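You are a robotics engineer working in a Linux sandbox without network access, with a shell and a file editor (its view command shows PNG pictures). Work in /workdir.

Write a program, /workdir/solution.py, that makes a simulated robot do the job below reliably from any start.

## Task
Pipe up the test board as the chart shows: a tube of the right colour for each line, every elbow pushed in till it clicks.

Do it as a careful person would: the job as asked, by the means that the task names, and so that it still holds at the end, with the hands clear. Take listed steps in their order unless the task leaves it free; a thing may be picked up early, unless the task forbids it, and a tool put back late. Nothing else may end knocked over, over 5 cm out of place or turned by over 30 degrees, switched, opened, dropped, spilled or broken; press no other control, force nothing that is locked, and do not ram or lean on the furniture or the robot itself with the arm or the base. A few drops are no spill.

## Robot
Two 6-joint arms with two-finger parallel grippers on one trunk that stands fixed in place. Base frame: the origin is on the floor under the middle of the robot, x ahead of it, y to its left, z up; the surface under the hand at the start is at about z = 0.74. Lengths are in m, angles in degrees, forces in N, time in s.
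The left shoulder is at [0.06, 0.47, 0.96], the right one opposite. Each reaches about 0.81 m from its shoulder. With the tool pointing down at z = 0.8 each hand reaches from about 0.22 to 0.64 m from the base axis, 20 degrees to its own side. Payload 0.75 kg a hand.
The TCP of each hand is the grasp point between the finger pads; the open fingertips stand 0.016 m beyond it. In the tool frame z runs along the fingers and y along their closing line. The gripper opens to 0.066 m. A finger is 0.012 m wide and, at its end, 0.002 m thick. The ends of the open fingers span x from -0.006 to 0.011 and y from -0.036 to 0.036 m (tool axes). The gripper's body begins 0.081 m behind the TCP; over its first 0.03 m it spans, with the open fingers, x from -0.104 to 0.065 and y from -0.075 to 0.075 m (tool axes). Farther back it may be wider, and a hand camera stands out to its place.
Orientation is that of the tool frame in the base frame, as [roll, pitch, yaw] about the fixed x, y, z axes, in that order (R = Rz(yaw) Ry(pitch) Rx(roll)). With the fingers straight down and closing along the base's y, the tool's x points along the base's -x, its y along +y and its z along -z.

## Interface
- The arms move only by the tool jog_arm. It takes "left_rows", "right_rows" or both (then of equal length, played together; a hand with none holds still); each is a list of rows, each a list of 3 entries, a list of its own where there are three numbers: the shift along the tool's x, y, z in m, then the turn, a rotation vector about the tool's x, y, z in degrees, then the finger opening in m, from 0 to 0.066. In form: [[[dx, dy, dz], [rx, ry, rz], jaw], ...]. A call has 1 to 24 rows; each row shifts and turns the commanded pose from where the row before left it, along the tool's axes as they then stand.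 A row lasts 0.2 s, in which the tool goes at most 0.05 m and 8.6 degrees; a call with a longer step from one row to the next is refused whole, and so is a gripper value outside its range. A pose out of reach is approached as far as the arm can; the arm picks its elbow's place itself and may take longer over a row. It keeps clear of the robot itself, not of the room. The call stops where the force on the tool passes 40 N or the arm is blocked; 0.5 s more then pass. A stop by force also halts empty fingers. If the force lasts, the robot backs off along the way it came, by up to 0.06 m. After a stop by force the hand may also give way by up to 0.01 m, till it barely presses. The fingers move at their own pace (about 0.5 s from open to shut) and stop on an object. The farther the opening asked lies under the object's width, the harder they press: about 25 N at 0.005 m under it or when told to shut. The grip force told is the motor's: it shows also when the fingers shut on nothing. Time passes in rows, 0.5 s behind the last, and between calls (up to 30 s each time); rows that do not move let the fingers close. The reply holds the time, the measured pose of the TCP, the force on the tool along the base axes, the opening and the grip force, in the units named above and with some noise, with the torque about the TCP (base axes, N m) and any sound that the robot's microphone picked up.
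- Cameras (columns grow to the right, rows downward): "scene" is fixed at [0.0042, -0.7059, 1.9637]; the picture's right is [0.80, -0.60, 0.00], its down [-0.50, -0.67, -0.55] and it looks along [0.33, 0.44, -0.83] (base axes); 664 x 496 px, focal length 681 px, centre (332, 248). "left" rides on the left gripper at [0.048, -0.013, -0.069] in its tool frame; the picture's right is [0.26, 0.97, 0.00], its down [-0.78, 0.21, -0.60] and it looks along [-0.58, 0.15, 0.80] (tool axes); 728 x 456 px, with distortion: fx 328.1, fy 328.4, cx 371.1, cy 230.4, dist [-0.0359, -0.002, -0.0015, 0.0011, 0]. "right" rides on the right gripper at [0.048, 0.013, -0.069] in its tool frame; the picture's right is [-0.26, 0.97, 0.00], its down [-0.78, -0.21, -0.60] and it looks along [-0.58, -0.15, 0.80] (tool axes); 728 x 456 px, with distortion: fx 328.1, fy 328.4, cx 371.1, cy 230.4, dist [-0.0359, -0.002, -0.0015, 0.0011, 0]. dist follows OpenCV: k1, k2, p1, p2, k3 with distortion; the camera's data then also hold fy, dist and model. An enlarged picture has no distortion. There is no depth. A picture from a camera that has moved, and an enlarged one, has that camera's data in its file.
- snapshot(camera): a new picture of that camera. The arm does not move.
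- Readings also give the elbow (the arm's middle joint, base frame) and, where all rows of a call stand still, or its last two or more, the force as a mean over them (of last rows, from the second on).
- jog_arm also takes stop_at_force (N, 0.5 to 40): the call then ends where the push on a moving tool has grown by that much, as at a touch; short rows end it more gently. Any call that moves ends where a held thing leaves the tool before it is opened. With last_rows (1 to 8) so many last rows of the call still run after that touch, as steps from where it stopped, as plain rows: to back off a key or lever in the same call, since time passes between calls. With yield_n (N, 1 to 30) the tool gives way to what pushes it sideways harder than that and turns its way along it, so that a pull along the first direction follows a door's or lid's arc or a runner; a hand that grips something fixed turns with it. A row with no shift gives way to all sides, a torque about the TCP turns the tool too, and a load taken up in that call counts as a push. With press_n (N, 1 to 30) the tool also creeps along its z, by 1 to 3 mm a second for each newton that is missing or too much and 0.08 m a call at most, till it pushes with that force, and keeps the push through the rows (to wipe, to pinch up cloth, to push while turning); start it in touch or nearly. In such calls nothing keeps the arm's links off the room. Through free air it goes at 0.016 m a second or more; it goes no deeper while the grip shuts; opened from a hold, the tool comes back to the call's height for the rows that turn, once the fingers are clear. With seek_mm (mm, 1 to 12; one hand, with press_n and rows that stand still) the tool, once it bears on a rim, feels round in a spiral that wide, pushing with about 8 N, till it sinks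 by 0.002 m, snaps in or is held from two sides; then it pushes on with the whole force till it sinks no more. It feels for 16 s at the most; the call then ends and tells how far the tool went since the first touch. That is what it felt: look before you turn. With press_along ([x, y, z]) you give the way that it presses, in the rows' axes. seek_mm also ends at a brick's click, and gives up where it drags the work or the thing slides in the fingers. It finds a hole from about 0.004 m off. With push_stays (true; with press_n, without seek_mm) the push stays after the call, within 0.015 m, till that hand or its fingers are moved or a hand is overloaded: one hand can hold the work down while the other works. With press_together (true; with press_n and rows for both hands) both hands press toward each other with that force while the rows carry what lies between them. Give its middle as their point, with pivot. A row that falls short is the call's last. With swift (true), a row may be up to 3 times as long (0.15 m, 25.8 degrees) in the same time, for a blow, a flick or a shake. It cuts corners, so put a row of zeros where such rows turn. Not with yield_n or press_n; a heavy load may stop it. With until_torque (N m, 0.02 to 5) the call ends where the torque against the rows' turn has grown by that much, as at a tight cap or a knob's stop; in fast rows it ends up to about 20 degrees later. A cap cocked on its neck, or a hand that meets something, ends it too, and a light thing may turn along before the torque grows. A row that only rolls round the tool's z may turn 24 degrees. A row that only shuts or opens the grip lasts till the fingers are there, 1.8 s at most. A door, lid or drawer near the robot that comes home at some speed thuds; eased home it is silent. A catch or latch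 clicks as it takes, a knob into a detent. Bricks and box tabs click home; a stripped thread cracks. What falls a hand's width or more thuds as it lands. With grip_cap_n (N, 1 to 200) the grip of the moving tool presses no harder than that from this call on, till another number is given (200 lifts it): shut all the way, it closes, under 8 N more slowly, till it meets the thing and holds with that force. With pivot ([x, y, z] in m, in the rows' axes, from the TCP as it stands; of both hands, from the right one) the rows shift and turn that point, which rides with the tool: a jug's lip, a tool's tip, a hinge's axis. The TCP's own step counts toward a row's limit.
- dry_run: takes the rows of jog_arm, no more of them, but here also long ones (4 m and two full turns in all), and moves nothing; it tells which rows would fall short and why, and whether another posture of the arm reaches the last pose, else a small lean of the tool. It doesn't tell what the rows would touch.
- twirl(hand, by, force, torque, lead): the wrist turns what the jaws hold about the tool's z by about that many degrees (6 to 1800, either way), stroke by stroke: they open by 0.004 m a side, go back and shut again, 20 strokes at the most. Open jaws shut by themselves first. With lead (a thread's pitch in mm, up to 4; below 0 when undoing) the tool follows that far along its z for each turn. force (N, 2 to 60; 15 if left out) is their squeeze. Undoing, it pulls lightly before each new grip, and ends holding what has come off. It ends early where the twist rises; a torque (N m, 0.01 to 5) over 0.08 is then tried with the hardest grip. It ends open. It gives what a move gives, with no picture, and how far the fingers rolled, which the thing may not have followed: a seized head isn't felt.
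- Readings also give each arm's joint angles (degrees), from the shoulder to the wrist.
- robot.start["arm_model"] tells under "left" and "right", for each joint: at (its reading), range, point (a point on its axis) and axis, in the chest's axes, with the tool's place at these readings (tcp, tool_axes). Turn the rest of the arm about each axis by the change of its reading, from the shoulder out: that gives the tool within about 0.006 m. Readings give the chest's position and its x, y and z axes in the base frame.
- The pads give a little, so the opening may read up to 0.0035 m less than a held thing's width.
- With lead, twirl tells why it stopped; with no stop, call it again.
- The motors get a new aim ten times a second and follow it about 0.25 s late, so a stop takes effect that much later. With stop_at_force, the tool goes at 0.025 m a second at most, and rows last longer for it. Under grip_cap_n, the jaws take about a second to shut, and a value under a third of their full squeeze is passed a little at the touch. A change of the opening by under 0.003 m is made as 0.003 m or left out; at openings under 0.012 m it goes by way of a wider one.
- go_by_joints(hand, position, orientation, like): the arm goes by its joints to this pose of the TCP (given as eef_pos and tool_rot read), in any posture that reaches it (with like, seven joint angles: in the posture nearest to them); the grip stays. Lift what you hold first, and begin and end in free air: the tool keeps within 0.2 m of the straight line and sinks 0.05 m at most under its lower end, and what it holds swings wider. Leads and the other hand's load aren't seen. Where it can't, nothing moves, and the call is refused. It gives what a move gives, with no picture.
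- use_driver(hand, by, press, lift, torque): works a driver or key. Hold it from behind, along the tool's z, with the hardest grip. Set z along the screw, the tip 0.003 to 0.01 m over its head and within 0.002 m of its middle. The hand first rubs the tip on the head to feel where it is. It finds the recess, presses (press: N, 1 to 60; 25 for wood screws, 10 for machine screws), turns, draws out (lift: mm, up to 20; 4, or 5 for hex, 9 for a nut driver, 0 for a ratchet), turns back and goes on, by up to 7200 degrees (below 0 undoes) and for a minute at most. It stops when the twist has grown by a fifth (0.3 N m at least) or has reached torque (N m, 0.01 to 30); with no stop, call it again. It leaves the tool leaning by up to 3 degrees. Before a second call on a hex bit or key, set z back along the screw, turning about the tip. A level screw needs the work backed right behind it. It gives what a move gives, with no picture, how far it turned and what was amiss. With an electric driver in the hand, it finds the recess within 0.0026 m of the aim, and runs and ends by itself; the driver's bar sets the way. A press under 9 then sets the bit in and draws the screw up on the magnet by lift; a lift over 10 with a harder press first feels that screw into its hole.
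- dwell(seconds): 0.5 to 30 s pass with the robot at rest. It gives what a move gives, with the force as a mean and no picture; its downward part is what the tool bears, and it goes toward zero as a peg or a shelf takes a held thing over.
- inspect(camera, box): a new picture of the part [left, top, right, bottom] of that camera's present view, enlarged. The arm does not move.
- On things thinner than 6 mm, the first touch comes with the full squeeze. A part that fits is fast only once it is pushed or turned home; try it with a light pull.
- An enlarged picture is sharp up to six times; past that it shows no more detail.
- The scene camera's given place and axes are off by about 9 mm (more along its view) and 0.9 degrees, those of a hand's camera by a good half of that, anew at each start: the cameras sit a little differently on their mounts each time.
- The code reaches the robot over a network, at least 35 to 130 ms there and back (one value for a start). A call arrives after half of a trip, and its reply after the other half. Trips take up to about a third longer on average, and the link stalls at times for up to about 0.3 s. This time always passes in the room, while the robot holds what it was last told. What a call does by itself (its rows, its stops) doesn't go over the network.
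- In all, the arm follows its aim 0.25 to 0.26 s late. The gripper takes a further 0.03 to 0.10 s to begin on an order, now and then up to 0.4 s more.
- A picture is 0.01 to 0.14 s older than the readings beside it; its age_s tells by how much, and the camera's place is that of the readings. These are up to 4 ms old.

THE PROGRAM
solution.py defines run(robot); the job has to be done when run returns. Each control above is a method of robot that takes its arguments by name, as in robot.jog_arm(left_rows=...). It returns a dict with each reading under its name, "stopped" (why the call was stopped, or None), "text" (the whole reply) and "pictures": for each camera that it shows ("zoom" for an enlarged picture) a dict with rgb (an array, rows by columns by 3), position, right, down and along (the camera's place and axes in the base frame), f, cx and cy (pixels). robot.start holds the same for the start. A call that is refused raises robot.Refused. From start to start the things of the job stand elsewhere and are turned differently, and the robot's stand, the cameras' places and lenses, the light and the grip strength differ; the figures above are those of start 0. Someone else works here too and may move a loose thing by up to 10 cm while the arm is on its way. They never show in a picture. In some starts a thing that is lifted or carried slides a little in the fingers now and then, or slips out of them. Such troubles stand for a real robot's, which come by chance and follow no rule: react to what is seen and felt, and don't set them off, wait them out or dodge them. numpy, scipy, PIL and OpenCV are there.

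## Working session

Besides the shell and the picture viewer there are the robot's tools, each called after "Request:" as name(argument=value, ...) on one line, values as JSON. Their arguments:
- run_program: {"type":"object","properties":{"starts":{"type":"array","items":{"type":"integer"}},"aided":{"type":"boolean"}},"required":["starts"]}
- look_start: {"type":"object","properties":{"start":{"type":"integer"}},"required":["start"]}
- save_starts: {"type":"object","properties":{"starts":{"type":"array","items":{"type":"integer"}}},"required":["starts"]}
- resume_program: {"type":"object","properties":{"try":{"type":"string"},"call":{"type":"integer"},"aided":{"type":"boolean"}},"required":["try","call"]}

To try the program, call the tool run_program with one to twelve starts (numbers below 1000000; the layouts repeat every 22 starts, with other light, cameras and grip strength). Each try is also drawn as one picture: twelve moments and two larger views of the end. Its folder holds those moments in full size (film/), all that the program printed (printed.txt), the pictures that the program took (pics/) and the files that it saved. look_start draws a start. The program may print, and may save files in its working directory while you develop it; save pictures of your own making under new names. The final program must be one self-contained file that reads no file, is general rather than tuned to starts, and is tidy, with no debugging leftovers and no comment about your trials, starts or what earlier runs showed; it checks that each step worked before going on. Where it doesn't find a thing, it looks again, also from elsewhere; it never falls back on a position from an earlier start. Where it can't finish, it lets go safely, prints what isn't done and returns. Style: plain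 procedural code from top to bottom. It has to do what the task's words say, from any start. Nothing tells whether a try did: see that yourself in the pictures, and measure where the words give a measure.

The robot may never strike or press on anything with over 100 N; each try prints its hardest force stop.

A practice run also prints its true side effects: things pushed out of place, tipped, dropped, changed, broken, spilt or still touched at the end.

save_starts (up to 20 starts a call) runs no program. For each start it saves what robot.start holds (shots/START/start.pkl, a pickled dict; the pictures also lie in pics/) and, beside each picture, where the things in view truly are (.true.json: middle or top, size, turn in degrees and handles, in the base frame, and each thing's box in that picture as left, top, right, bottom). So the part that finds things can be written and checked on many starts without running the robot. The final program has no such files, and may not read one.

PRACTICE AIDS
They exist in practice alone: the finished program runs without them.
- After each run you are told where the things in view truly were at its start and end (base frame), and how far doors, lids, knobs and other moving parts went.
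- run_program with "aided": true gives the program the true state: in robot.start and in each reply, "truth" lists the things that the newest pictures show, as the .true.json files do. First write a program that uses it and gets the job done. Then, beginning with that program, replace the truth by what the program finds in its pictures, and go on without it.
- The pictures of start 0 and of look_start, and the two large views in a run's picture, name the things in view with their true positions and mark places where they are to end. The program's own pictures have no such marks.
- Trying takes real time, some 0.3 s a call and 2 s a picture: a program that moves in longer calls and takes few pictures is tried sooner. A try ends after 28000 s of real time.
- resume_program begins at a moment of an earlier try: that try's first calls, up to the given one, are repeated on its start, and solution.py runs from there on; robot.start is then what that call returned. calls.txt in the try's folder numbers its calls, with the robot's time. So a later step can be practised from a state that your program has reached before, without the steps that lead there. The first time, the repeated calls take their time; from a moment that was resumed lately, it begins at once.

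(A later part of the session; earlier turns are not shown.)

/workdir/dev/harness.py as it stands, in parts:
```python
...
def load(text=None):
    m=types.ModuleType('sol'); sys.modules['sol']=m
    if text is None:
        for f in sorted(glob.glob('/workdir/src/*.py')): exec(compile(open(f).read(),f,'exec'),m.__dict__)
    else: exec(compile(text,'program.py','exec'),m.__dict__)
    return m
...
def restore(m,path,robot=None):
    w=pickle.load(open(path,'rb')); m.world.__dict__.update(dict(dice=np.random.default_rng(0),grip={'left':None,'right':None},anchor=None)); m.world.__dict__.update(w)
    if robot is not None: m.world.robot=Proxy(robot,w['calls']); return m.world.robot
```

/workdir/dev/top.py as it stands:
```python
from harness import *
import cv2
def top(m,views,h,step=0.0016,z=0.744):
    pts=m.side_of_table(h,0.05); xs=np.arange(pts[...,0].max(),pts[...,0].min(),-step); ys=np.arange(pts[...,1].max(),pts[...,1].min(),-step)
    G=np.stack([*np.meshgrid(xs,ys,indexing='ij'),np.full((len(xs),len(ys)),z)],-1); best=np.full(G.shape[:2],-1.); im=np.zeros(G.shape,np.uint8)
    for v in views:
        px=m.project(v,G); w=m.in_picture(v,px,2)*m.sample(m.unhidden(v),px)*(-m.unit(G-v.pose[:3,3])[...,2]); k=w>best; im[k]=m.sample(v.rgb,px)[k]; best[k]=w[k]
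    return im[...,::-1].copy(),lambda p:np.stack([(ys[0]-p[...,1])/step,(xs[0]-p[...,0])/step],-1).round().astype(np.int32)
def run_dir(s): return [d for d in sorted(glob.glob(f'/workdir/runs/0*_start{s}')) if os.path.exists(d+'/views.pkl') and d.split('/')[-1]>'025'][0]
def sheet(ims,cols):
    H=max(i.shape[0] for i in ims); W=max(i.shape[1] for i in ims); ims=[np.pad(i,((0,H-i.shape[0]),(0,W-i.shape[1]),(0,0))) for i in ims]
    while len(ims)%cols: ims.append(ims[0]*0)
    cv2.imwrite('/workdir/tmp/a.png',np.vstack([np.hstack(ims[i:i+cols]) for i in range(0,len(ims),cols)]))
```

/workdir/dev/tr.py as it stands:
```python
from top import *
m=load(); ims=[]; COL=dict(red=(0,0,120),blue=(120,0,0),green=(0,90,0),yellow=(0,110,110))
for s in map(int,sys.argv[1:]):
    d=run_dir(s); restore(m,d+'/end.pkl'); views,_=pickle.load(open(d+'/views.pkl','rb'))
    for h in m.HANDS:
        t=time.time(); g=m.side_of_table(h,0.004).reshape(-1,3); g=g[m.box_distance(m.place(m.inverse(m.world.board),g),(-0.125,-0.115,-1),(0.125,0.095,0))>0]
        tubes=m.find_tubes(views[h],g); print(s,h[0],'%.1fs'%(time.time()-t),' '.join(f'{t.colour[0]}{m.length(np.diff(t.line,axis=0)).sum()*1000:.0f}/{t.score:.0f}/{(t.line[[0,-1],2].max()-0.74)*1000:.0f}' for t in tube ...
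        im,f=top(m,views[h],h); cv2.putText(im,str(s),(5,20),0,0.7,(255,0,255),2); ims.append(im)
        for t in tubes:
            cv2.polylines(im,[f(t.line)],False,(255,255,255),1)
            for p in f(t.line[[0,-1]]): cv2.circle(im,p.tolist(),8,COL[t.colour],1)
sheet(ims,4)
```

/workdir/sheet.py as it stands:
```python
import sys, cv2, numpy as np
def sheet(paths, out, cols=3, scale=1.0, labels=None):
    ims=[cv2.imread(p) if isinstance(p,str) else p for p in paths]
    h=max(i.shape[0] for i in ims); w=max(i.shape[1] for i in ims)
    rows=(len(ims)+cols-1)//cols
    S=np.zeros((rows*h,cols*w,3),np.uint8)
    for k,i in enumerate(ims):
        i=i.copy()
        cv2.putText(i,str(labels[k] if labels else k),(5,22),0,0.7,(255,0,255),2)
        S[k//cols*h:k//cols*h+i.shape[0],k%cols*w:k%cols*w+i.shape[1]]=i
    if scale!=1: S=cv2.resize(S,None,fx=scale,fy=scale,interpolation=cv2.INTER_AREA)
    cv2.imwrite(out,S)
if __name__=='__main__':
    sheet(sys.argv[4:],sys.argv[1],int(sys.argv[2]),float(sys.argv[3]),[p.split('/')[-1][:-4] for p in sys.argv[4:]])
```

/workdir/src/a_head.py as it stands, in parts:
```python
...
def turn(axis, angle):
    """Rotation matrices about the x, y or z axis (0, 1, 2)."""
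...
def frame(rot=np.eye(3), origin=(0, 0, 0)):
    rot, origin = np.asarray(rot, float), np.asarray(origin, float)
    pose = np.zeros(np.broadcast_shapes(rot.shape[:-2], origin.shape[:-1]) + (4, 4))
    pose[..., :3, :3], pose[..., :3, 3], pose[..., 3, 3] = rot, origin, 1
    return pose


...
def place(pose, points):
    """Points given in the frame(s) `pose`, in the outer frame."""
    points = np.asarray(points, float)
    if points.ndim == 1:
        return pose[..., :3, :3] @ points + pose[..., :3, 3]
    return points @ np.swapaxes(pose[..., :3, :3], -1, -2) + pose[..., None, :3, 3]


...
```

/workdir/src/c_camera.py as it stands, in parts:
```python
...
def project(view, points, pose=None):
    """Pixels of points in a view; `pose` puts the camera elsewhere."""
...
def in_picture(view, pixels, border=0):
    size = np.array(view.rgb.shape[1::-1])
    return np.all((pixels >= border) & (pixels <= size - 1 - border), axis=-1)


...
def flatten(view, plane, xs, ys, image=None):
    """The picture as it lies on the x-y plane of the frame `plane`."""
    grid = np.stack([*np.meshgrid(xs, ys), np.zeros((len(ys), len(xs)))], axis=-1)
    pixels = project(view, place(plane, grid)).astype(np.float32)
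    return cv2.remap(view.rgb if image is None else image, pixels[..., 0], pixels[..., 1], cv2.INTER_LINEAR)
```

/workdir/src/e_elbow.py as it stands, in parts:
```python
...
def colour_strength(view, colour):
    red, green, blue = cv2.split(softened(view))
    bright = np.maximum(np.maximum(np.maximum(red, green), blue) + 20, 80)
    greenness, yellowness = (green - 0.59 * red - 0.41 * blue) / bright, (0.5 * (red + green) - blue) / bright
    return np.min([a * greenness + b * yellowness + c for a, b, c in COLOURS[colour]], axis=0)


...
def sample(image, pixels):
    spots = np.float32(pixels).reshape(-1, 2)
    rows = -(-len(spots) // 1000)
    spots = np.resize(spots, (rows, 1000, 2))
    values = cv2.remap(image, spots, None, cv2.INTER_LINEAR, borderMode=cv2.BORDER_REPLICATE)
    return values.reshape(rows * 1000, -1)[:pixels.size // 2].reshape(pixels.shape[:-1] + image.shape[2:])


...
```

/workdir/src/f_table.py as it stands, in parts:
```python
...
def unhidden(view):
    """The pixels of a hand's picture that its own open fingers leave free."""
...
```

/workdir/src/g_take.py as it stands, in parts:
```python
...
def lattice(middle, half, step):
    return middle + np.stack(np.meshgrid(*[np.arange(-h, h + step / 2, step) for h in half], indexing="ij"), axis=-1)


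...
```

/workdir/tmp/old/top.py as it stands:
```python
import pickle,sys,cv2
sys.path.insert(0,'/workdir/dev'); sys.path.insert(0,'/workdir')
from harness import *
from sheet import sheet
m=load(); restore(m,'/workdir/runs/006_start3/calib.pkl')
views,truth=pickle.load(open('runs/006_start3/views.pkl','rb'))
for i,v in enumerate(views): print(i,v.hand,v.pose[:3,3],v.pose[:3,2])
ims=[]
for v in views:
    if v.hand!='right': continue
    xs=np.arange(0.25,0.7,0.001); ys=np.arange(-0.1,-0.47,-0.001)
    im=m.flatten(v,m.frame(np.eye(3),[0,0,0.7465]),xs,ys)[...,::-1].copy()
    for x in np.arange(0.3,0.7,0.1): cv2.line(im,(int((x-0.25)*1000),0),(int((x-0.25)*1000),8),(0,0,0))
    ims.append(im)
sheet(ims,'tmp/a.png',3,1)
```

Request:
run_program(starts=[11,12,13,14,15,16,17,18,19], aided=true)

```text
start 11: the program ran to its end; ended at 172 s after 100 calls; force stops 0; side effects: none; picture: runs/026_start11/film.png
truly, at the start (base frame, m): blue air tube middle [0.37, 0.262, 0.767]; blue elbow middle [0.262, 0.219, 0.747], turned -153.0 degrees; blue elbow middle [0.487, 0.246, 0.747], turned -46.0 degrees; blue air tube middle [0.515, -0.298, 0.757]; blue elbow middle [0.39, -0.312, 0.746], turned -131.0 degrees; blue elbow middle [0.636, -0.29, 0.756], turned -95.0 degrees; blue air tube middle [0.432, 0.287, 0.747]; blue elbow middle [0.383, 0.263, 0.747], turned -86.0 degrees; blue elbow middle [0.503, 0.344, 0.746], turned -70.0 degrees; yellow air tube middle [0.387, 0.136, 0.743]; yellow elbow middle [0.291, 0.081, 0.748], turned 139.0 degrees; yellow elbow middle [0.504, 0.138, 0.75], turned 145.0 degrees; yellow air tube middle [0.419, -0.433, 0.742]; yellow elbow middle [0.324, -0.428, 0.746], turned 145.0 degrees; yellow elbow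 middle [0.519, -0.41, 0.746], turned -127.0 degrees; red air tube middle [0.439, 0.222, 0.76]
truly, at the end (base frame, m): blue air tube middle [0.37, 0.262, 0.767]; blue elbow middle [0.262, 0.219, 0.747], turned -153.0 degrees; blue elbow middle [0.487, 0.246, 0.747], turned -46.0 degrees; blue air tube middle [0.515, -0.298, 0.757]; blue elbow middle [0.39, -0.312, 0.746], turned -131.0 degrees; blue elbow middle [0.636, -0.29, 0.756], turned -95.0 degrees; blue air tube middle [0.432, 0.287, 0.747]; blue elbow middle [0.383, 0.263, 0.747], turned -86.0 degrees; blue elbow middle [0.503, 0.344, 0.746], turned -70.0 degrees; yellow air tube middle [0.387, 0.136, 0.743]; yellow elbow middle [0.291, 0.081, 0.748], turned 139.0 degrees; yellow elbow middle [0.504, 0.138, 0.75], turned 145.0 degrees; yellow air tube middle [0.419, -0.433, 0.742]; yellow elbow middle [0.324, -0.428, 0.746], turned 145.0 degrees; yellow elbow middle [0.519, -0.41, 0.746], turned -127.0 degrees; red air tube middle [0.439, 0.222, 0.76]

start 12: the program ran to its end; ended at 164 s after 99 calls; force stops 0; side effects: none; picture: runs/026_start12/film.png
truly, at the start (base frame, m): blue air tube middle [0.598, 0.345, 0.754]; blue elbow middle [0.486, 0.374, 0.746], turned -135.0 degrees; blue elbow middle [0.668, 0.261, 0.746], turned 98.0 degrees; blue air tube middle [0.398, -0.284, 0.757]; blue elbow middle [0.298, -0.277, 0.757], turned -3.0 degrees; blue elbow middle [0.522, -0.255, 0.747], turned 15.0 degrees; blue air tube middle [0.622, 0.41, 0.751]; blue elbow middle [0.578, 0.421, 0.747], turned -25.0 degrees; blue elbow middle [0.674, 0.431, 0.746], turned -22.0 degrees; yellow air tube middle [0.511, 0.224, 0.751]; yellow elbow middle [0.465, 0.18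, 0.75], turned 120.0 degrees; yellow elbow middle [0.574, 0.208, 0.747], turned -16.0 degrees; yellow air tube middle [0.445, -0.298, 0.747]; yellow elbow middle [0.358, -0.345, 0.747], turned -115.0 degrees; yellow elbow middle [0.55, -0.323, 0.746], turned 175.0 degrees; red air tube middle [0.54, 0.305, 0.764]
truly, at the end (base frame, m): blue air tube middle [0.598, 0.345, 0.754]; blue elbow middle [0.486, 0.374, 0.746], turned -135.0 degrees; blue elbow middle [0.668, 0.261, 0.746], turned 98.0 degrees; blue air tube middle [0.398, -0.284, 0.757]; blue elbow middle [0.298, -0.277, 0.757], turned -3.0 degrees; blue elbow middle [0.522, -0.255, 0.747], turned 15.0 degrees; blue air tube middle [0.622, 0.41, 0.751]; blue elbow middle [0.578, 0.421, 0.747], turned -25.0 degrees; blue elbow middle [0.674, 0.431, 0.746], turned -22.0 degrees; yellow air tube middle [0.511, 0.224, 0.751]; yellow elbow middle [0.465, 0.18, 0.75], turned 120.0 degrees; yellow elbow middle [0.574, 0.208, 0.747], turned -16.0 degrees; yellow air tube middle [0.445, -0.298, 0.747]; yellow elbow middle [0.358, -0.345, 0.747], turned -115.0 degrees; yellow elbow middle [0.55, -0.323, 0.746], turned 175.0 degrees; red air tube middle [0.54, 0.305, 0.764]

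start 13: the program ran to its end; ended at 165 s after 101 calls; force stops 0; side effects: none; picture: runs/026_start13/film.png
truly, at the start (base frame, m): blue air tube middle [0.471, 0.208, 0.759]; blue elbow middle [0.388, 0.146, 0.746], turned 36.0 degrees; blue elbow middle [0.467, 0.247, 0.746], turned -48.0 degrees; blue air tube middle [0.477, -0.296, 0.746]; blue elbow middle [0.411, -0.286, 0.747], turned -92.0 degrees; blue elbow middle [0.51, -0.333, 0.751], turned 150.0 degrees; blue air tube middle [0.403, 0.307, 0.746]; blue elbow middle [0.277, 0.272, 0.747], turned -174.0 degrees; blue elbow middle [0.52, 0.309, 0.746], turned 88.0 degrees; yellow air tube middle [0.452, 0.162, 0.743]; yellow elbow middle [0.454, 0.146, 0.749], turned 22.0 degrees; yellow elbow middle [0.503, 0.197, 0.746], turned -55.0 degrees; yellow air tube middle [0.352, -0.394, 0.754]; yellow elbow middle [0.251, -0.354, 0.747], turned 117.0 degrees; yellow elbow middle [0.469, -0.43, 0.746], turned 79.0 degrees; red air tube middle [0.438, 0.218, 0.767]
truly, at the end (base frame, m): blue air tube middle [0.471, 0.208, 0.759]; blue elbow middle [0.388, 0.146, 0.746], turned 36.0 degrees; blue elbow middle [0.467, 0.247, 0.746], turned -48.0 degrees; blue air tube middle [0.477, -0.296, 0.746]; blue elbow middle [0.411, -0.286, 0.747], turned -92.0 degrees; blue elbow middle [0.51, -0.333, 0.751], turned 150.0 degrees; blue air tube middle [0.403, 0.307, 0.746]; blue elbow middle [0.277, 0.272, 0.747], turned -174.0 degrees; blue elbow middle [0.52, 0.309, 0.746], turned 88.0 degrees; yellow air tube middle [0.452, 0.162, 0.743]; yellow elbow middle [0.454, 0.146, 0.749], turned 22.0 degrees; yellow elbow middle [0.503, 0.197, 0.746], turned -55.0 degrees;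 yellow air tube middle [0.352, -0.394, 0.754]; yellow elbow middle [0.251, -0.354, 0.747], turned 117.0 degrees; yellow elbow middle [0.469, -0.43, 0.746], turned 79.0 degrees; red air tube middle [0.438, 0.218, 0.767]

start 14: the program ran to its end; ended at 172 s after 100 calls; force stops 0; side effects: none; picture: runs/026_start14/film.png
truly, at the start (base frame, m): blue air tube middle [0.419, 0.267, 0.756]; blue elbow middle [0.309, 0.256, 0.749], turned -123.0 degrees; blue elbow middle [0.548, 0.272, 0.748], turned -55.0 degrees; blue air tube middle [0.475, -0.231, 0.756]; blue elbow middle [0.36, -0.25, 0.765], turned -90.0 degrees; blue elbow middle [0.529, -0.229, 0.747], turned 6.0 degrees; blue air tube middle [0.48, 0.477, 0.755]; blue elbow middle [0.374, 0.418, 0.746], turned -84.0 degrees; blue elbow middle [0.578, 0.468, 0.748], turned -67.0 degrees; yellow air tube middle [0.422, 0.197, 0.748]; yellow elbow middle [0.305, 0.16, 0.755], turned 119.0 degrees; yellow elbow middle [0.549, 0.223, 0.746], turned 18.0 degrees; yellow air tube middle [0.379, -0.394, 0.745]; yellow elbow middle [0.475, -0.338, 0.747], turned 78.0 degrees; yellow elbow middle [0.371, -0.501, 0.746], turned 27.0 degrees; red air tube middle [0.543, 0.291, 0.747]
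truly, at the end (base frame, m): blue air tube middle [0.419, 0.267, 0.756]; blue elbow middle [0.309, 0.256, 0.749], turned -123.0 degrees; blue elbow middle [0.548, 0.272, 0.748], turned -55.0 degrees; blue air tube middle [0.475, -0.231, 0.756]; blue elbow middle [0.36, -0.25, 0.765], turned -90.0 degrees; blue elbow middle [0.529, -0.229, 0.747], turned 6.0 degrees; blue air tube middle [0.48, 0.477, 0.755]; blue elbow middle [0.374, 0.418, 0.746], turned -84.0 degrees; blue elbow middle [0.578, 0.468, 0.748], turned -67.0 degrees; yellow air tube middle [0.422, 0.197, 0.748]; yellow elbow middle [0.305, 0.16, 0.755], turned 119.0 degrees; yellow elbow middle [0.549, 0.223, 0.746], turned 18.0 degrees; yellow air tube middle [0.379, -0.394, 0.745]; yellow elbow middle [0.475, -0.338, 0.747], turned 78.0 degrees; yellow elbow middle [0.371, -0.501, 0.746], turned 27.0 degrees; red air tube middle [0.543, 0.291, 0.747]

start 15: the program ran to its end; ended at 179 s after 102 calls; force stops 0; side effects: none; picture: runs/026_start15/film.png
truly, at the start (base frame, m): blue air tube middle [0.603, 0.256, 0.744]; blue elbow middle [0.591, 0.383, 0.747], turned -172.0 degrees; blue elbow middle [0.625, 0.202, 0.746], turned -151.0 degrees; blue air tube middle [0.441, -0.285, 0.765]; blue elbow middle [0.406, -0.289, 0.747], turned 170.0 degrees; blue elbow middle [0.486, -0.301, 0.753], turned -121.0 degrees; blue air tube middle [0.602, 0.361, 0.752]; blue elbow middle [0.488, 0.305, 0.746], turned 28.0 degrees; blue elbow middle [0.687, 0.369, 0.746], turned 48.0 degrees; yellow air tube middle [0.357, 0.21, 0.754]; yellow elbow middle [0.252, 0.169, 0.747], turned -119.0 degrees; yellow elbow middle [0.486, 0.215, 0.746], turned 133.0 degrees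; yellow air tube middle [0.473, -0.325, 0.75]; yellow elbow middle [0.444, -0.397, 0.747], turned -95.0 degrees; yellow elbow middle [0.566, -0.345, 0.765], turned 90.0 degrees; red air tube middle [0.582, 0.328, 0.747]
truly, at the end (base frame, m): blue air tube middle [0.603, 0.256, 0.744]; blue elbow middle [0.591, 0.383, 0.747], turned -172.0 degrees; blue elbow middle [0.625, 0.202, 0.746], turned -151.0 degrees; blue air tube middle [0.441, -0.285, 0.765]; blue elbow middle [0.406, -0.289, 0.747], turned 170.0 degrees; blue elbow middle [0.486, -0.301, 0.753], turned -121.0 degrees; blue air tube middle [0.602, 0.361, 0.752]; blue elbow middle [0.488, 0.305, 0.746], turned 28.0 degrees; blue elbow middle [0.687, 0.369, 0.746], turned 48.0 degrees; yellow air tube middle [0.357, 0.21, 0.754]; yellow elbow middle [0.252, 0.169, 0.747], turned -119.0 degrees; yellow elbow middle [0.486, 0.215, 0.746], turned 133.0 degrees; yellow air tube middle [0.473, -0.325, 0.75]; yellow elbow middle [0.444, -0.397, 0.747], turned -95.0 degrees; yellow elbow middle [0.566, -0.345, 0.765], turned 90.0 degrees; red air tube middle [0.582, 0.328, 0.747]

start 16: the program ran to its end; ended at 171 s after 101 calls; force stops 0; side effects: none; picture: runs/026_start16/film.png
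truly, at the start (base frame, m): blue air tube middle [0.365, 0.242, 0.76]; blue elbow middle [0.258, 0.211, 0.746], turned -3.0 degrees; blue elbow middle [0.488, 0.254, 0.746], turned 172.0 degrees; blue air tube middle [0.381, -0.296, 0.752]; blue elbow middle [0.261, -0.314, 0.747], turned 141.0 degrees; blue elbow middle [0.484, -0.305, 0.746], turned 54.0 degrees; blue air tube middle [0.382, 0.275, 0.764]; blue elbow middle [0.373, 0.27, 0.746], turned 148.0 degrees; blue elbow middle [0.482, 0.288, 0.746], turned -151.0 degrees; yellow air tube middle [0.368, 0.173, 0.75]; yellow elbow middle [0.279, 0.123, 0.747], turned -93.0 degrees; yellow elbow middle [0.48, 0.168, 0.746], turned 92.0 degrees; yellow air tube middle [0.354, -0.342, 0.753]; yellow elbow middle [0.278, -0.397, 0.747], turned -87.0 degrees; yellow elbow middle [0.476, -0.357, 0.746], turned 132.0 degrees; red air tube middle [0.57, 0.27, 0.757]
truly, at the end (base frame, m): blue air tube middle [0.365, 0.242, 0.76]; blue elbow middle [0.258, 0.211, 0.746], turned -3.0 degrees; blue elbow middle [0.488, 0.254, 0.746], turned 172.0 degrees; blue air tube middle [0.381, -0.296, 0.752]; blue elbow middle [0.261, -0.314, 0.747], turned 141.0 degrees; blue elbow middle [0.484, -0.305, 0.746], turned 54.0 degrees; blue air tube middle [0.382, 0.275, 0.764]; blue elbow middle [0.373, 0.27, 0.746], turned 148.0 degrees; blue elbow middle [0.482, 0.288, 0.746], turned -151.0 degrees; yellow air tube middle [0.368, 0.173, 0.75]; yellow elbow middle [0.279, 0.123, 0.747], turned -93.0 degrees; yellow elbow middle [0.48, 0.168, 0.746], turned 92.0 degrees; yellow air tube middle [0.354, -0.342, 0.753]; yellow elbow middle [0.278, -0.397, 0.747], turned -87.0 degrees; yellow elbow middle [0.476, -0.357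, 0.746], turned 132.0 degrees; red air tube middle [0.57, 0.27, 0.757]

start 17: the program ran to its end; ended at 172 s after 100 calls; force stops 0; side effects: none; picture: runs/026_start17/film.png
truly, at the start (base frame, m): blue air tube middle [0.47, 0.238, 0.775]; blue elbow middle [0.44, 0.233, 0.746], turned -30.0 degrees; blue elbow middle [0.528, 0.251, 0.746], turned -180.0 degrees; blue air tube middle [0.458, -0.289, 0.744]; blue elbow middle [0.458, -0.327, 0.746], turned 174.0 degrees; blue elbow middle [0.565, -0.251, 0.746], turned -172.0 degrees; blue air tube middle [0.459, 0.372, 0.744]; blue elbow middle [0.404, 0.336, 0.747], turned -109.0 degrees; blue elbow middle [0.576, 0.403, 0.747], turned -48.0 degrees; yellow air tube middle [0.505, 0.223, 0.746]; yellow elbow middle [0.434, 0.189, 0.747], turned -73.0 degrees; yellow elbow middle [0.609, 0.185, 0.747], turned -85.0 degrees; yellow air tube middle [0.417, -0.304, 0.756]; yellow elbow middle [0.294, -0.327, 0.747], turned -170.0 degrees; yellow elbow middle [0.53, -0.329, 0.746], turned 80.0 degrees; red air tube middle [0.404, 0.319, 0.757]
truly, at the end (base frame, m): blue air tube middle [0.47, 0.238, 0.775]; blue elbow middle [0.44, 0.233, 0.746], turned -30.0 degrees; blue elbow middle [0.528, 0.251, 0.746], turned -180.0 degrees; blue air tube middle [0.458, -0.289, 0.744]; blue elbow middle [0.458, -0.327, 0.746], turned 174.0 degrees; blue elbow middle [0.565, -0.251, 0.746], turned -172.0 degrees; blue air tube middle [0.459, 0.372, 0.744]; blue elbow middle [0.404, 0.336, 0.747], turned -109.0 degrees; blue elbow middle [0.576, 0.403, 0.747], turned -48.0 degrees; yellow air tube middle [0.505, 0.223, 0.746]; yellow elbow middle [0.434, 0.189, 0.747], turned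 -73.0 degrees; yellow elbow middle [0.609, 0.185, 0.747], turned -85.0 degrees; yellow air tube middle [0.417, -0.304, 0.756]; yellow elbow middle [0.294, -0.327, 0.747], turned -170.0 degrees; yellow elbow middle [0.53, -0.329, 0.746], turned 80.0 degrees; red air tube middle [0.404, 0.319, 0.757]

start 18: the program ran to its end; ended at 178 s after 101 calls; force stops 0; side effects: none; picture: runs/026_start18/film.png
truly, at the start (base frame, m): blue air tube middle [0.365, 0.255, 0.755]; blue elbow middle [0.251, 0.212, 0.747], turned -144.0 degrees; blue elbow middle [0.489, 0.268, 0.746], turned 107.0 degrees; blue air tube middle [0.488, -0.325, 0.762]; blue elbow middle [0.386, -0.332, 0.746], turned 14.0 degrees; blue elbow middle [0.493, -0.31, 0.746], turned -43.0 degrees; blue air tube middle [0.561, 0.332, 0.755]; blue elbow middle [0.513, 0.308, 0.746], turned -156.0 degrees; blue elbow middle [0.664, 0.38, 0.746], turned 135.0 degrees; yellow air tube middle [0.366, 0.139, 0.744]; yellow elbow middle [0.291, 0.089, 0.746], turned 133.0 degrees; yellow elbow middle [0.487, 0.183, 0.746], turned 78.0 degrees; yellow air tube middle [0.381, -0.407, 0.747]; yellow elbow middle [0.285, -0.395, 0.747], turned -142.0 degrees; yellow elbow middle [0.482, -0.366, 0.746], turned -148.0 degrees; red air tube middle [0.589, 0.35, 0.744]
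truly, at the end (base frame, m): blue air tube middle [0.365, 0.255, 0.755]; blue elbow middle [0.251, 0.212, 0.747], turned -144.0 degrees; blue elbow middle [0.489, 0.268, 0.746], turned 107.0 degrees; blue air tube middle [0.488, -0.325, 0.762]; blue elbow middle [0.386, -0.332, 0.746], turned 14.0 degrees; blue elbow middle [0.493, -0.31, 0.746], turned -43.0 degrees; blue air tube middle [0.561, 0.332, 0.755]; blue elbow middle [0.513, 0.308, 0.746], turned -156.0 degrees; blue elbow middle [0.664, 0.38, 0.746], turned 135.0 degrees; yellow air tube middle [0.366, 0.139, 0.744]; yellow elbow middle [0.291, 0.089, 0.746], turned 133.0 degrees; yellow elbow middle [0.487, 0.183, 0.746], turned 78.0 degrees; yellow air tube middle [0.381, -0.407, 0.747]; yellow elbow middle [0.285, -0.395, 0.747], turned -142.0 degrees; yellow elbow middle [0.482, -0.366, 0.746], turned -148.0 degrees; red air tube middle [0.589, 0.35, 0.744]

start 19: the program ran to its end; ended at 165 s after 101 calls; force stops 0; side effects: none; picture: runs/026_start19/film.png
truly, at the start (base frame, m): blue air tube middle [0.488, 0.27, 0.766]; blue elbow middle [0.36, 0.27, 0.765], turned -90.0 degrees; blue elbow middle [0.616, 0.27, 0.765], turned 90.0 degrees; blue air tube middle [0.405, -0.23, 0.755]; blue elbow middle [0.302, -0.256, 0.747], turned -117.0 degrees; blue elbow middle [0.528, -0.259, 0.746], turned 111.0 degrees; blue air tube middle [0.597, 0.363, 0.745]; blue elbow middle [0.517, 0.356, 0.747], turned 83.0 degrees; blue elbow middle [0.689, 0.388, 0.746], turned -90.0 degrees; yellow air tube middle [0.502, 0.211, 0.764]; yellow elbow middle [0.481, 0.213, 0.746], turned -166.0 degrees; yellow elbow middle [0.572, 0.184, 0.747], turned 115.0 degrees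; yellow air tube middle [0.425, -0.29, 0.758]; yellow elbow middle [0.332, -0.345, 0.747], turned -118.0 degrees; yellow elbow middle [0.528, -0.305, 0.746], turned 113.0 degrees; red air tube middle [0.608, 0.301, 0.758]
truly, at the end (base frame, m): blue air tube middle [0.488, 0.27, 0.766]; blue elbow middle [0.36, 0.27, 0.765], turned -90.0 degrees; blue elbow middle [0.616, 0.27, 0.765], turned 90.0 degrees; blue air tube middle [0.405, -0.23, 0.755]; blue elbow middle [0.302, -0.256, 0.747], turned -117.0 degrees; blue elbow middle [0.528, -0.259, 0.746], turned 111.0 degrees; blue air tube middle [0.597, 0.363, 0.745]; blue elbow middle [0.517, 0.356, 0.747], turned 83.0 degrees; blue elbow middle [0.689, 0.388, 0.746], turned -90.0 degrees; yellow air tube middle [0.502, 0.211, 0.764]; yellow elbow middle [0.481, 0.213, 0.746], turned -166.0 degrees; yellow elbow middle [0.572, 0.184, 0.747], turned 115.0 degrees; yellow air tube middle [0.425, -0.29, 0.758]; yellow elbow middle [0.332, -0.345, 0.747], turned -118.0 degrees; yellow elbow middle [0.528, -0.305, 0.746], turned 113.0 degrees; red air tube middle [0.608, 0.301, 0.758]
```

```bash
cd /workdir && cat > tmp/t.py <<'EOF'
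from top import *
m=load(); ims=[]
for s in (11,14):
    d=run_dir(s); restore(m,d+'/end.pkl'); views,_=pickle.load(open(d+'/views.pkl','rb'))
    ims+=[cv2.resize(v.rgb[...,::-1],None,fx=0.6,fy=0.6,interpolation=cv2.INTER_AREA) for v in views['chart']]
sheet(ims,4)
EOF
dev/py tmp/t.py; cp tmp/a.png tmp/b.png; dev/py dev/tr.py 11 12 13 14 15 16 17 18 19; python3 -c "
import cv2; a=cv2.imread('/workdir/tmp/a.png'); cv2.imwrite('/workdir/tmp/a.png',a)"
```

```text
11 l 6.3s r266/3/11 y269/3/10 b269/3/10 b267/3/10
11 r 4.2s y232/-0/9 g263/2/10 b268/5/10
12 l 5.5s r269/4/9 y269/5/10 b269/5/11 b267/2/9
12 r 4.3s y265/2/10 g265/1/8 b267/3/9
13 l 7.8s r269/4/36 y264/-1/25 y265/-10/39 y267/-11/38 b269/2/7 b268/1/8
13 r 4.2s y270/2/10 g267/-1/8 b266/-2/12
14 l 6.5s r268/3/9 y270/5/10 b268/5/11 b267/3/12
14 r 4.8s y265/5/12 g268/-3/11 b261/3/36
15 l 6.3s r267/5/11 y270/5/10 b268/1/9 b266/-8/11
15 r 4.1s y272/-1/34 g265/-2/12 b269/3/9
16 l 6.0s r268/1/9 y268/-4/7 b271/-4/8 b269/-5/7
16 r 4.6s y268/7/8 g267/3/11 b259/4/8
17 l 5.4s r269/3/9 y269/3/9 b268/3/9 b268/3/11
17 r 4.3s y268/6/8 g269/3/9 b268/3/9
18 l 6.2s r270/4/11 y264/1/11 b268/2/9 b265/2/9
18 r 4.9s y268/5/8 g268/1/8 b272/5/8
19 l 5.5s r266/4/12 y268/3/10 b268/3/36 b271/-5/11
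19 r 4.1s y270/3/9 g268/-5/37 b270/2/9
```

View /workdir/tmp/b.png

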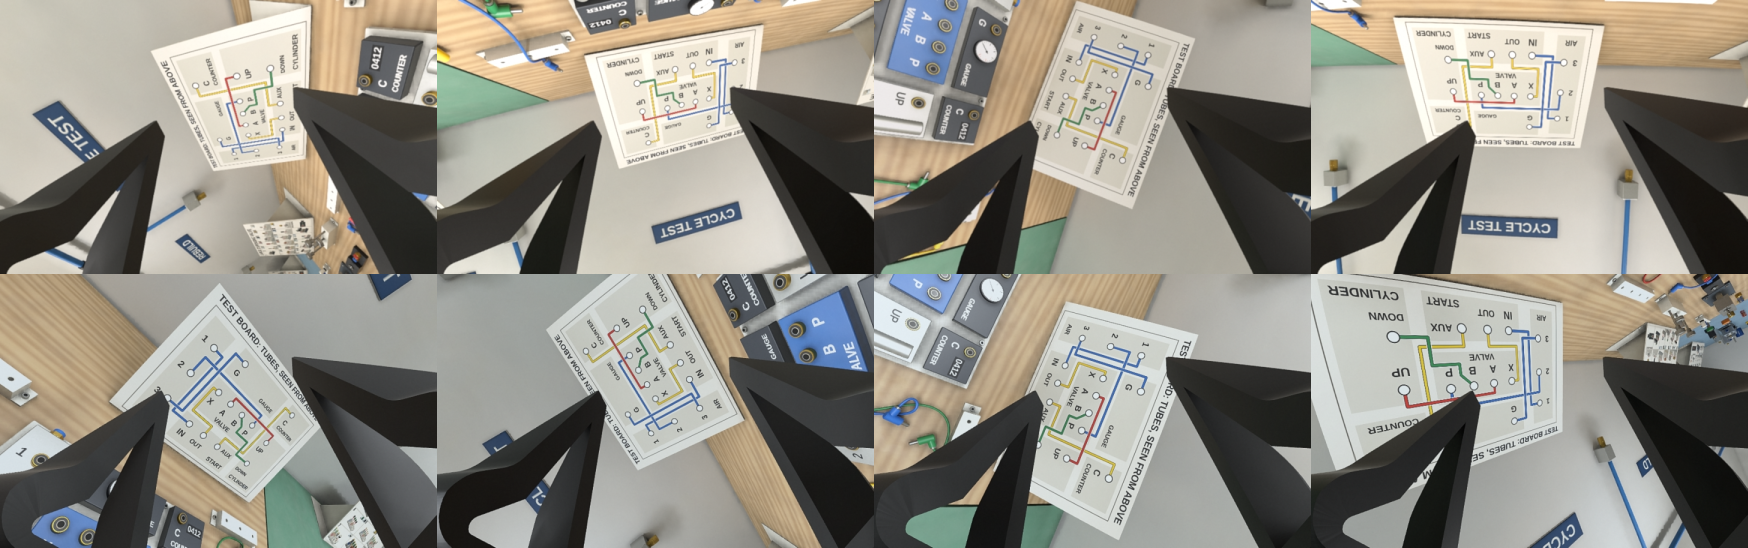

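View /workdir/tmp/a.png

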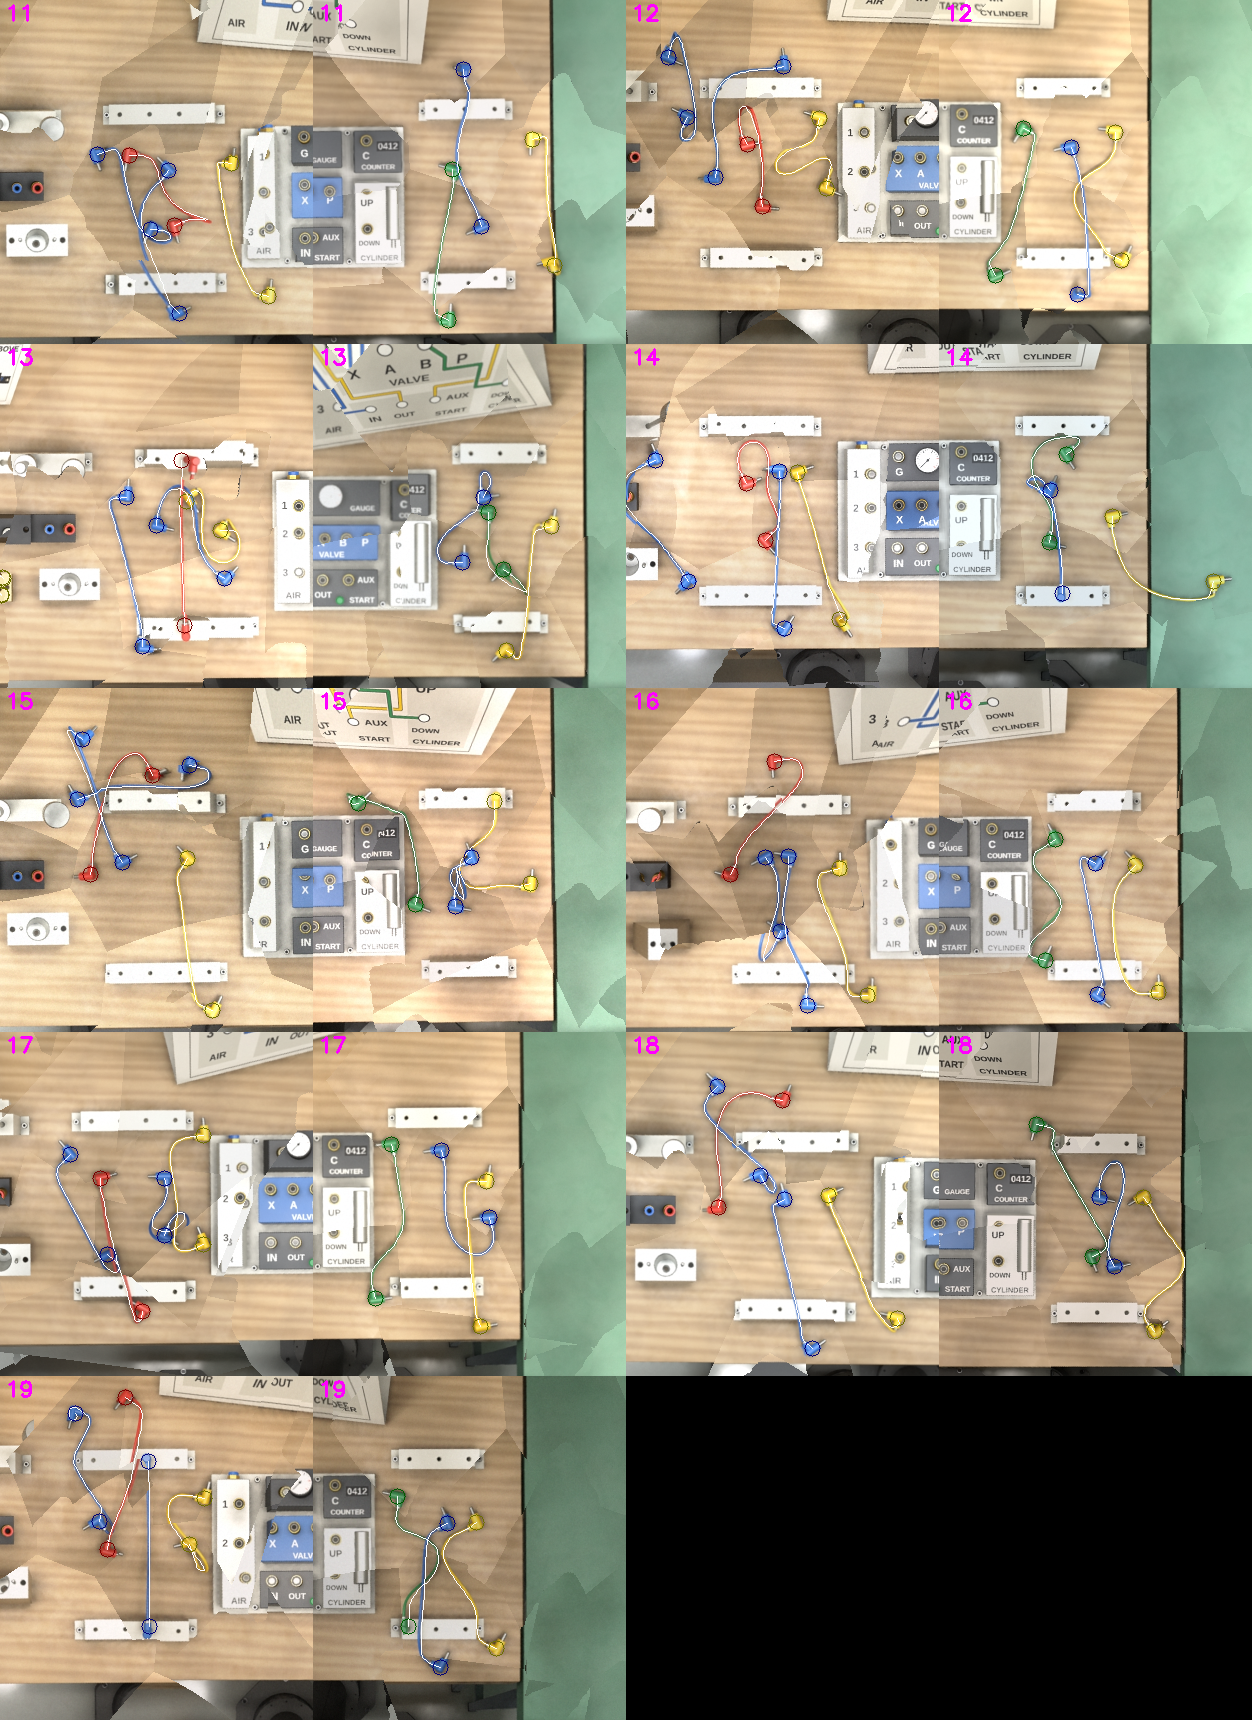

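```bash
cd /workdir && cat > tmp/t.py <<'EOF'
from top import *
from scipy.optimize import minimize
m=load(); ims=[]; DEG=m.DEG
for s in (11,14):
    d=run_dir(s); restore(m,d+'/end.pkl'); views,_=pickle.load(open(d+'/views.pkl','rb')); views=views['chart']
    def plane(p): return m.world.board@m.frame(m.turn(2,p[1]),[0,p[0],-0.033])@m.frame(m.turn(0,p[2]))
    def cost(p,blur):
        G=m.place(plane(p),m.lattice(np.array([0,0.14,0]),(0.16,0.1,0),0.003).reshape(-1,3))
        vals=[];ws=[]
        for v,im,u in zip(views,maps[blur],U):
            px=m.project(v,G); vals.append(m.sample(im,px)); ws.append(m.in_picture(v,px)*m.sample(u,px))
        c=0
        for i in range(4):
            for j in range(i): w=ws[i]*ws[j]; c-=(w*vals[i]*vals[j]).sum()/np.sqrt((w*vals[i]**2).sum()*(w*vals[j]**2).sum()+1e-9)
        return c
    U=[cv2.erode(m.unhidden(v),np.ones((15,15))) for v in views]
    maps={b:[cv2.GaussianBlur(np.maximum.reduce([np.clip(m.colour_strength(v,c),0.2,1)-0.2 for c in m.COLOURS]),(0,0),b) for v in views] for b in (4,1)}
    best=min(((cost([y,a*DEG,t*DEG],4),y,a*DEG,t*DEG) for y in np.arange(0.14,0.3,0.02) for a in range(-20,21,10) for t in (60,70,80)))
    p=best[1:]
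    for b in (4,1): p=minimize(cost,p,args=(b,),method='Nelder-Mead',options=dict(initial_simplex=np.vstack([p,p+np.diag([0.01,0.05,0.05])]))).x
    print(s,p[0],p[1]/DEG,p[2]/DEG,cost(p,1),m.world.calibration[0]/DEG)
    xs,ys=np.arange(-0.24,0.24,0.0006),np.arange(0.33,-0.02,-0.0006)
    st=np.array([np.where(m.flatten(v,plane(p),xs,ys,u)[...,None]>0,m.flatten(v,plane(p),xs,ys),np.nan) for v,u in zip(views,U)])
    ims.append(np.uint8(np.nan_to_num(np.nanmedian(st,0)))[...,::-1])
sheet(ims,2)
EOF
dev/py tmp/t.py | grep -v -i warn
```

```text
11 0.21000528052206893 -5.421464989296385 59.89749794679103 -5.212676 0.5433233901472481
14 0.20319161503719615 -0.15048149194949664 60.36546788163898 -5.4274087 0.2100657753321299
```

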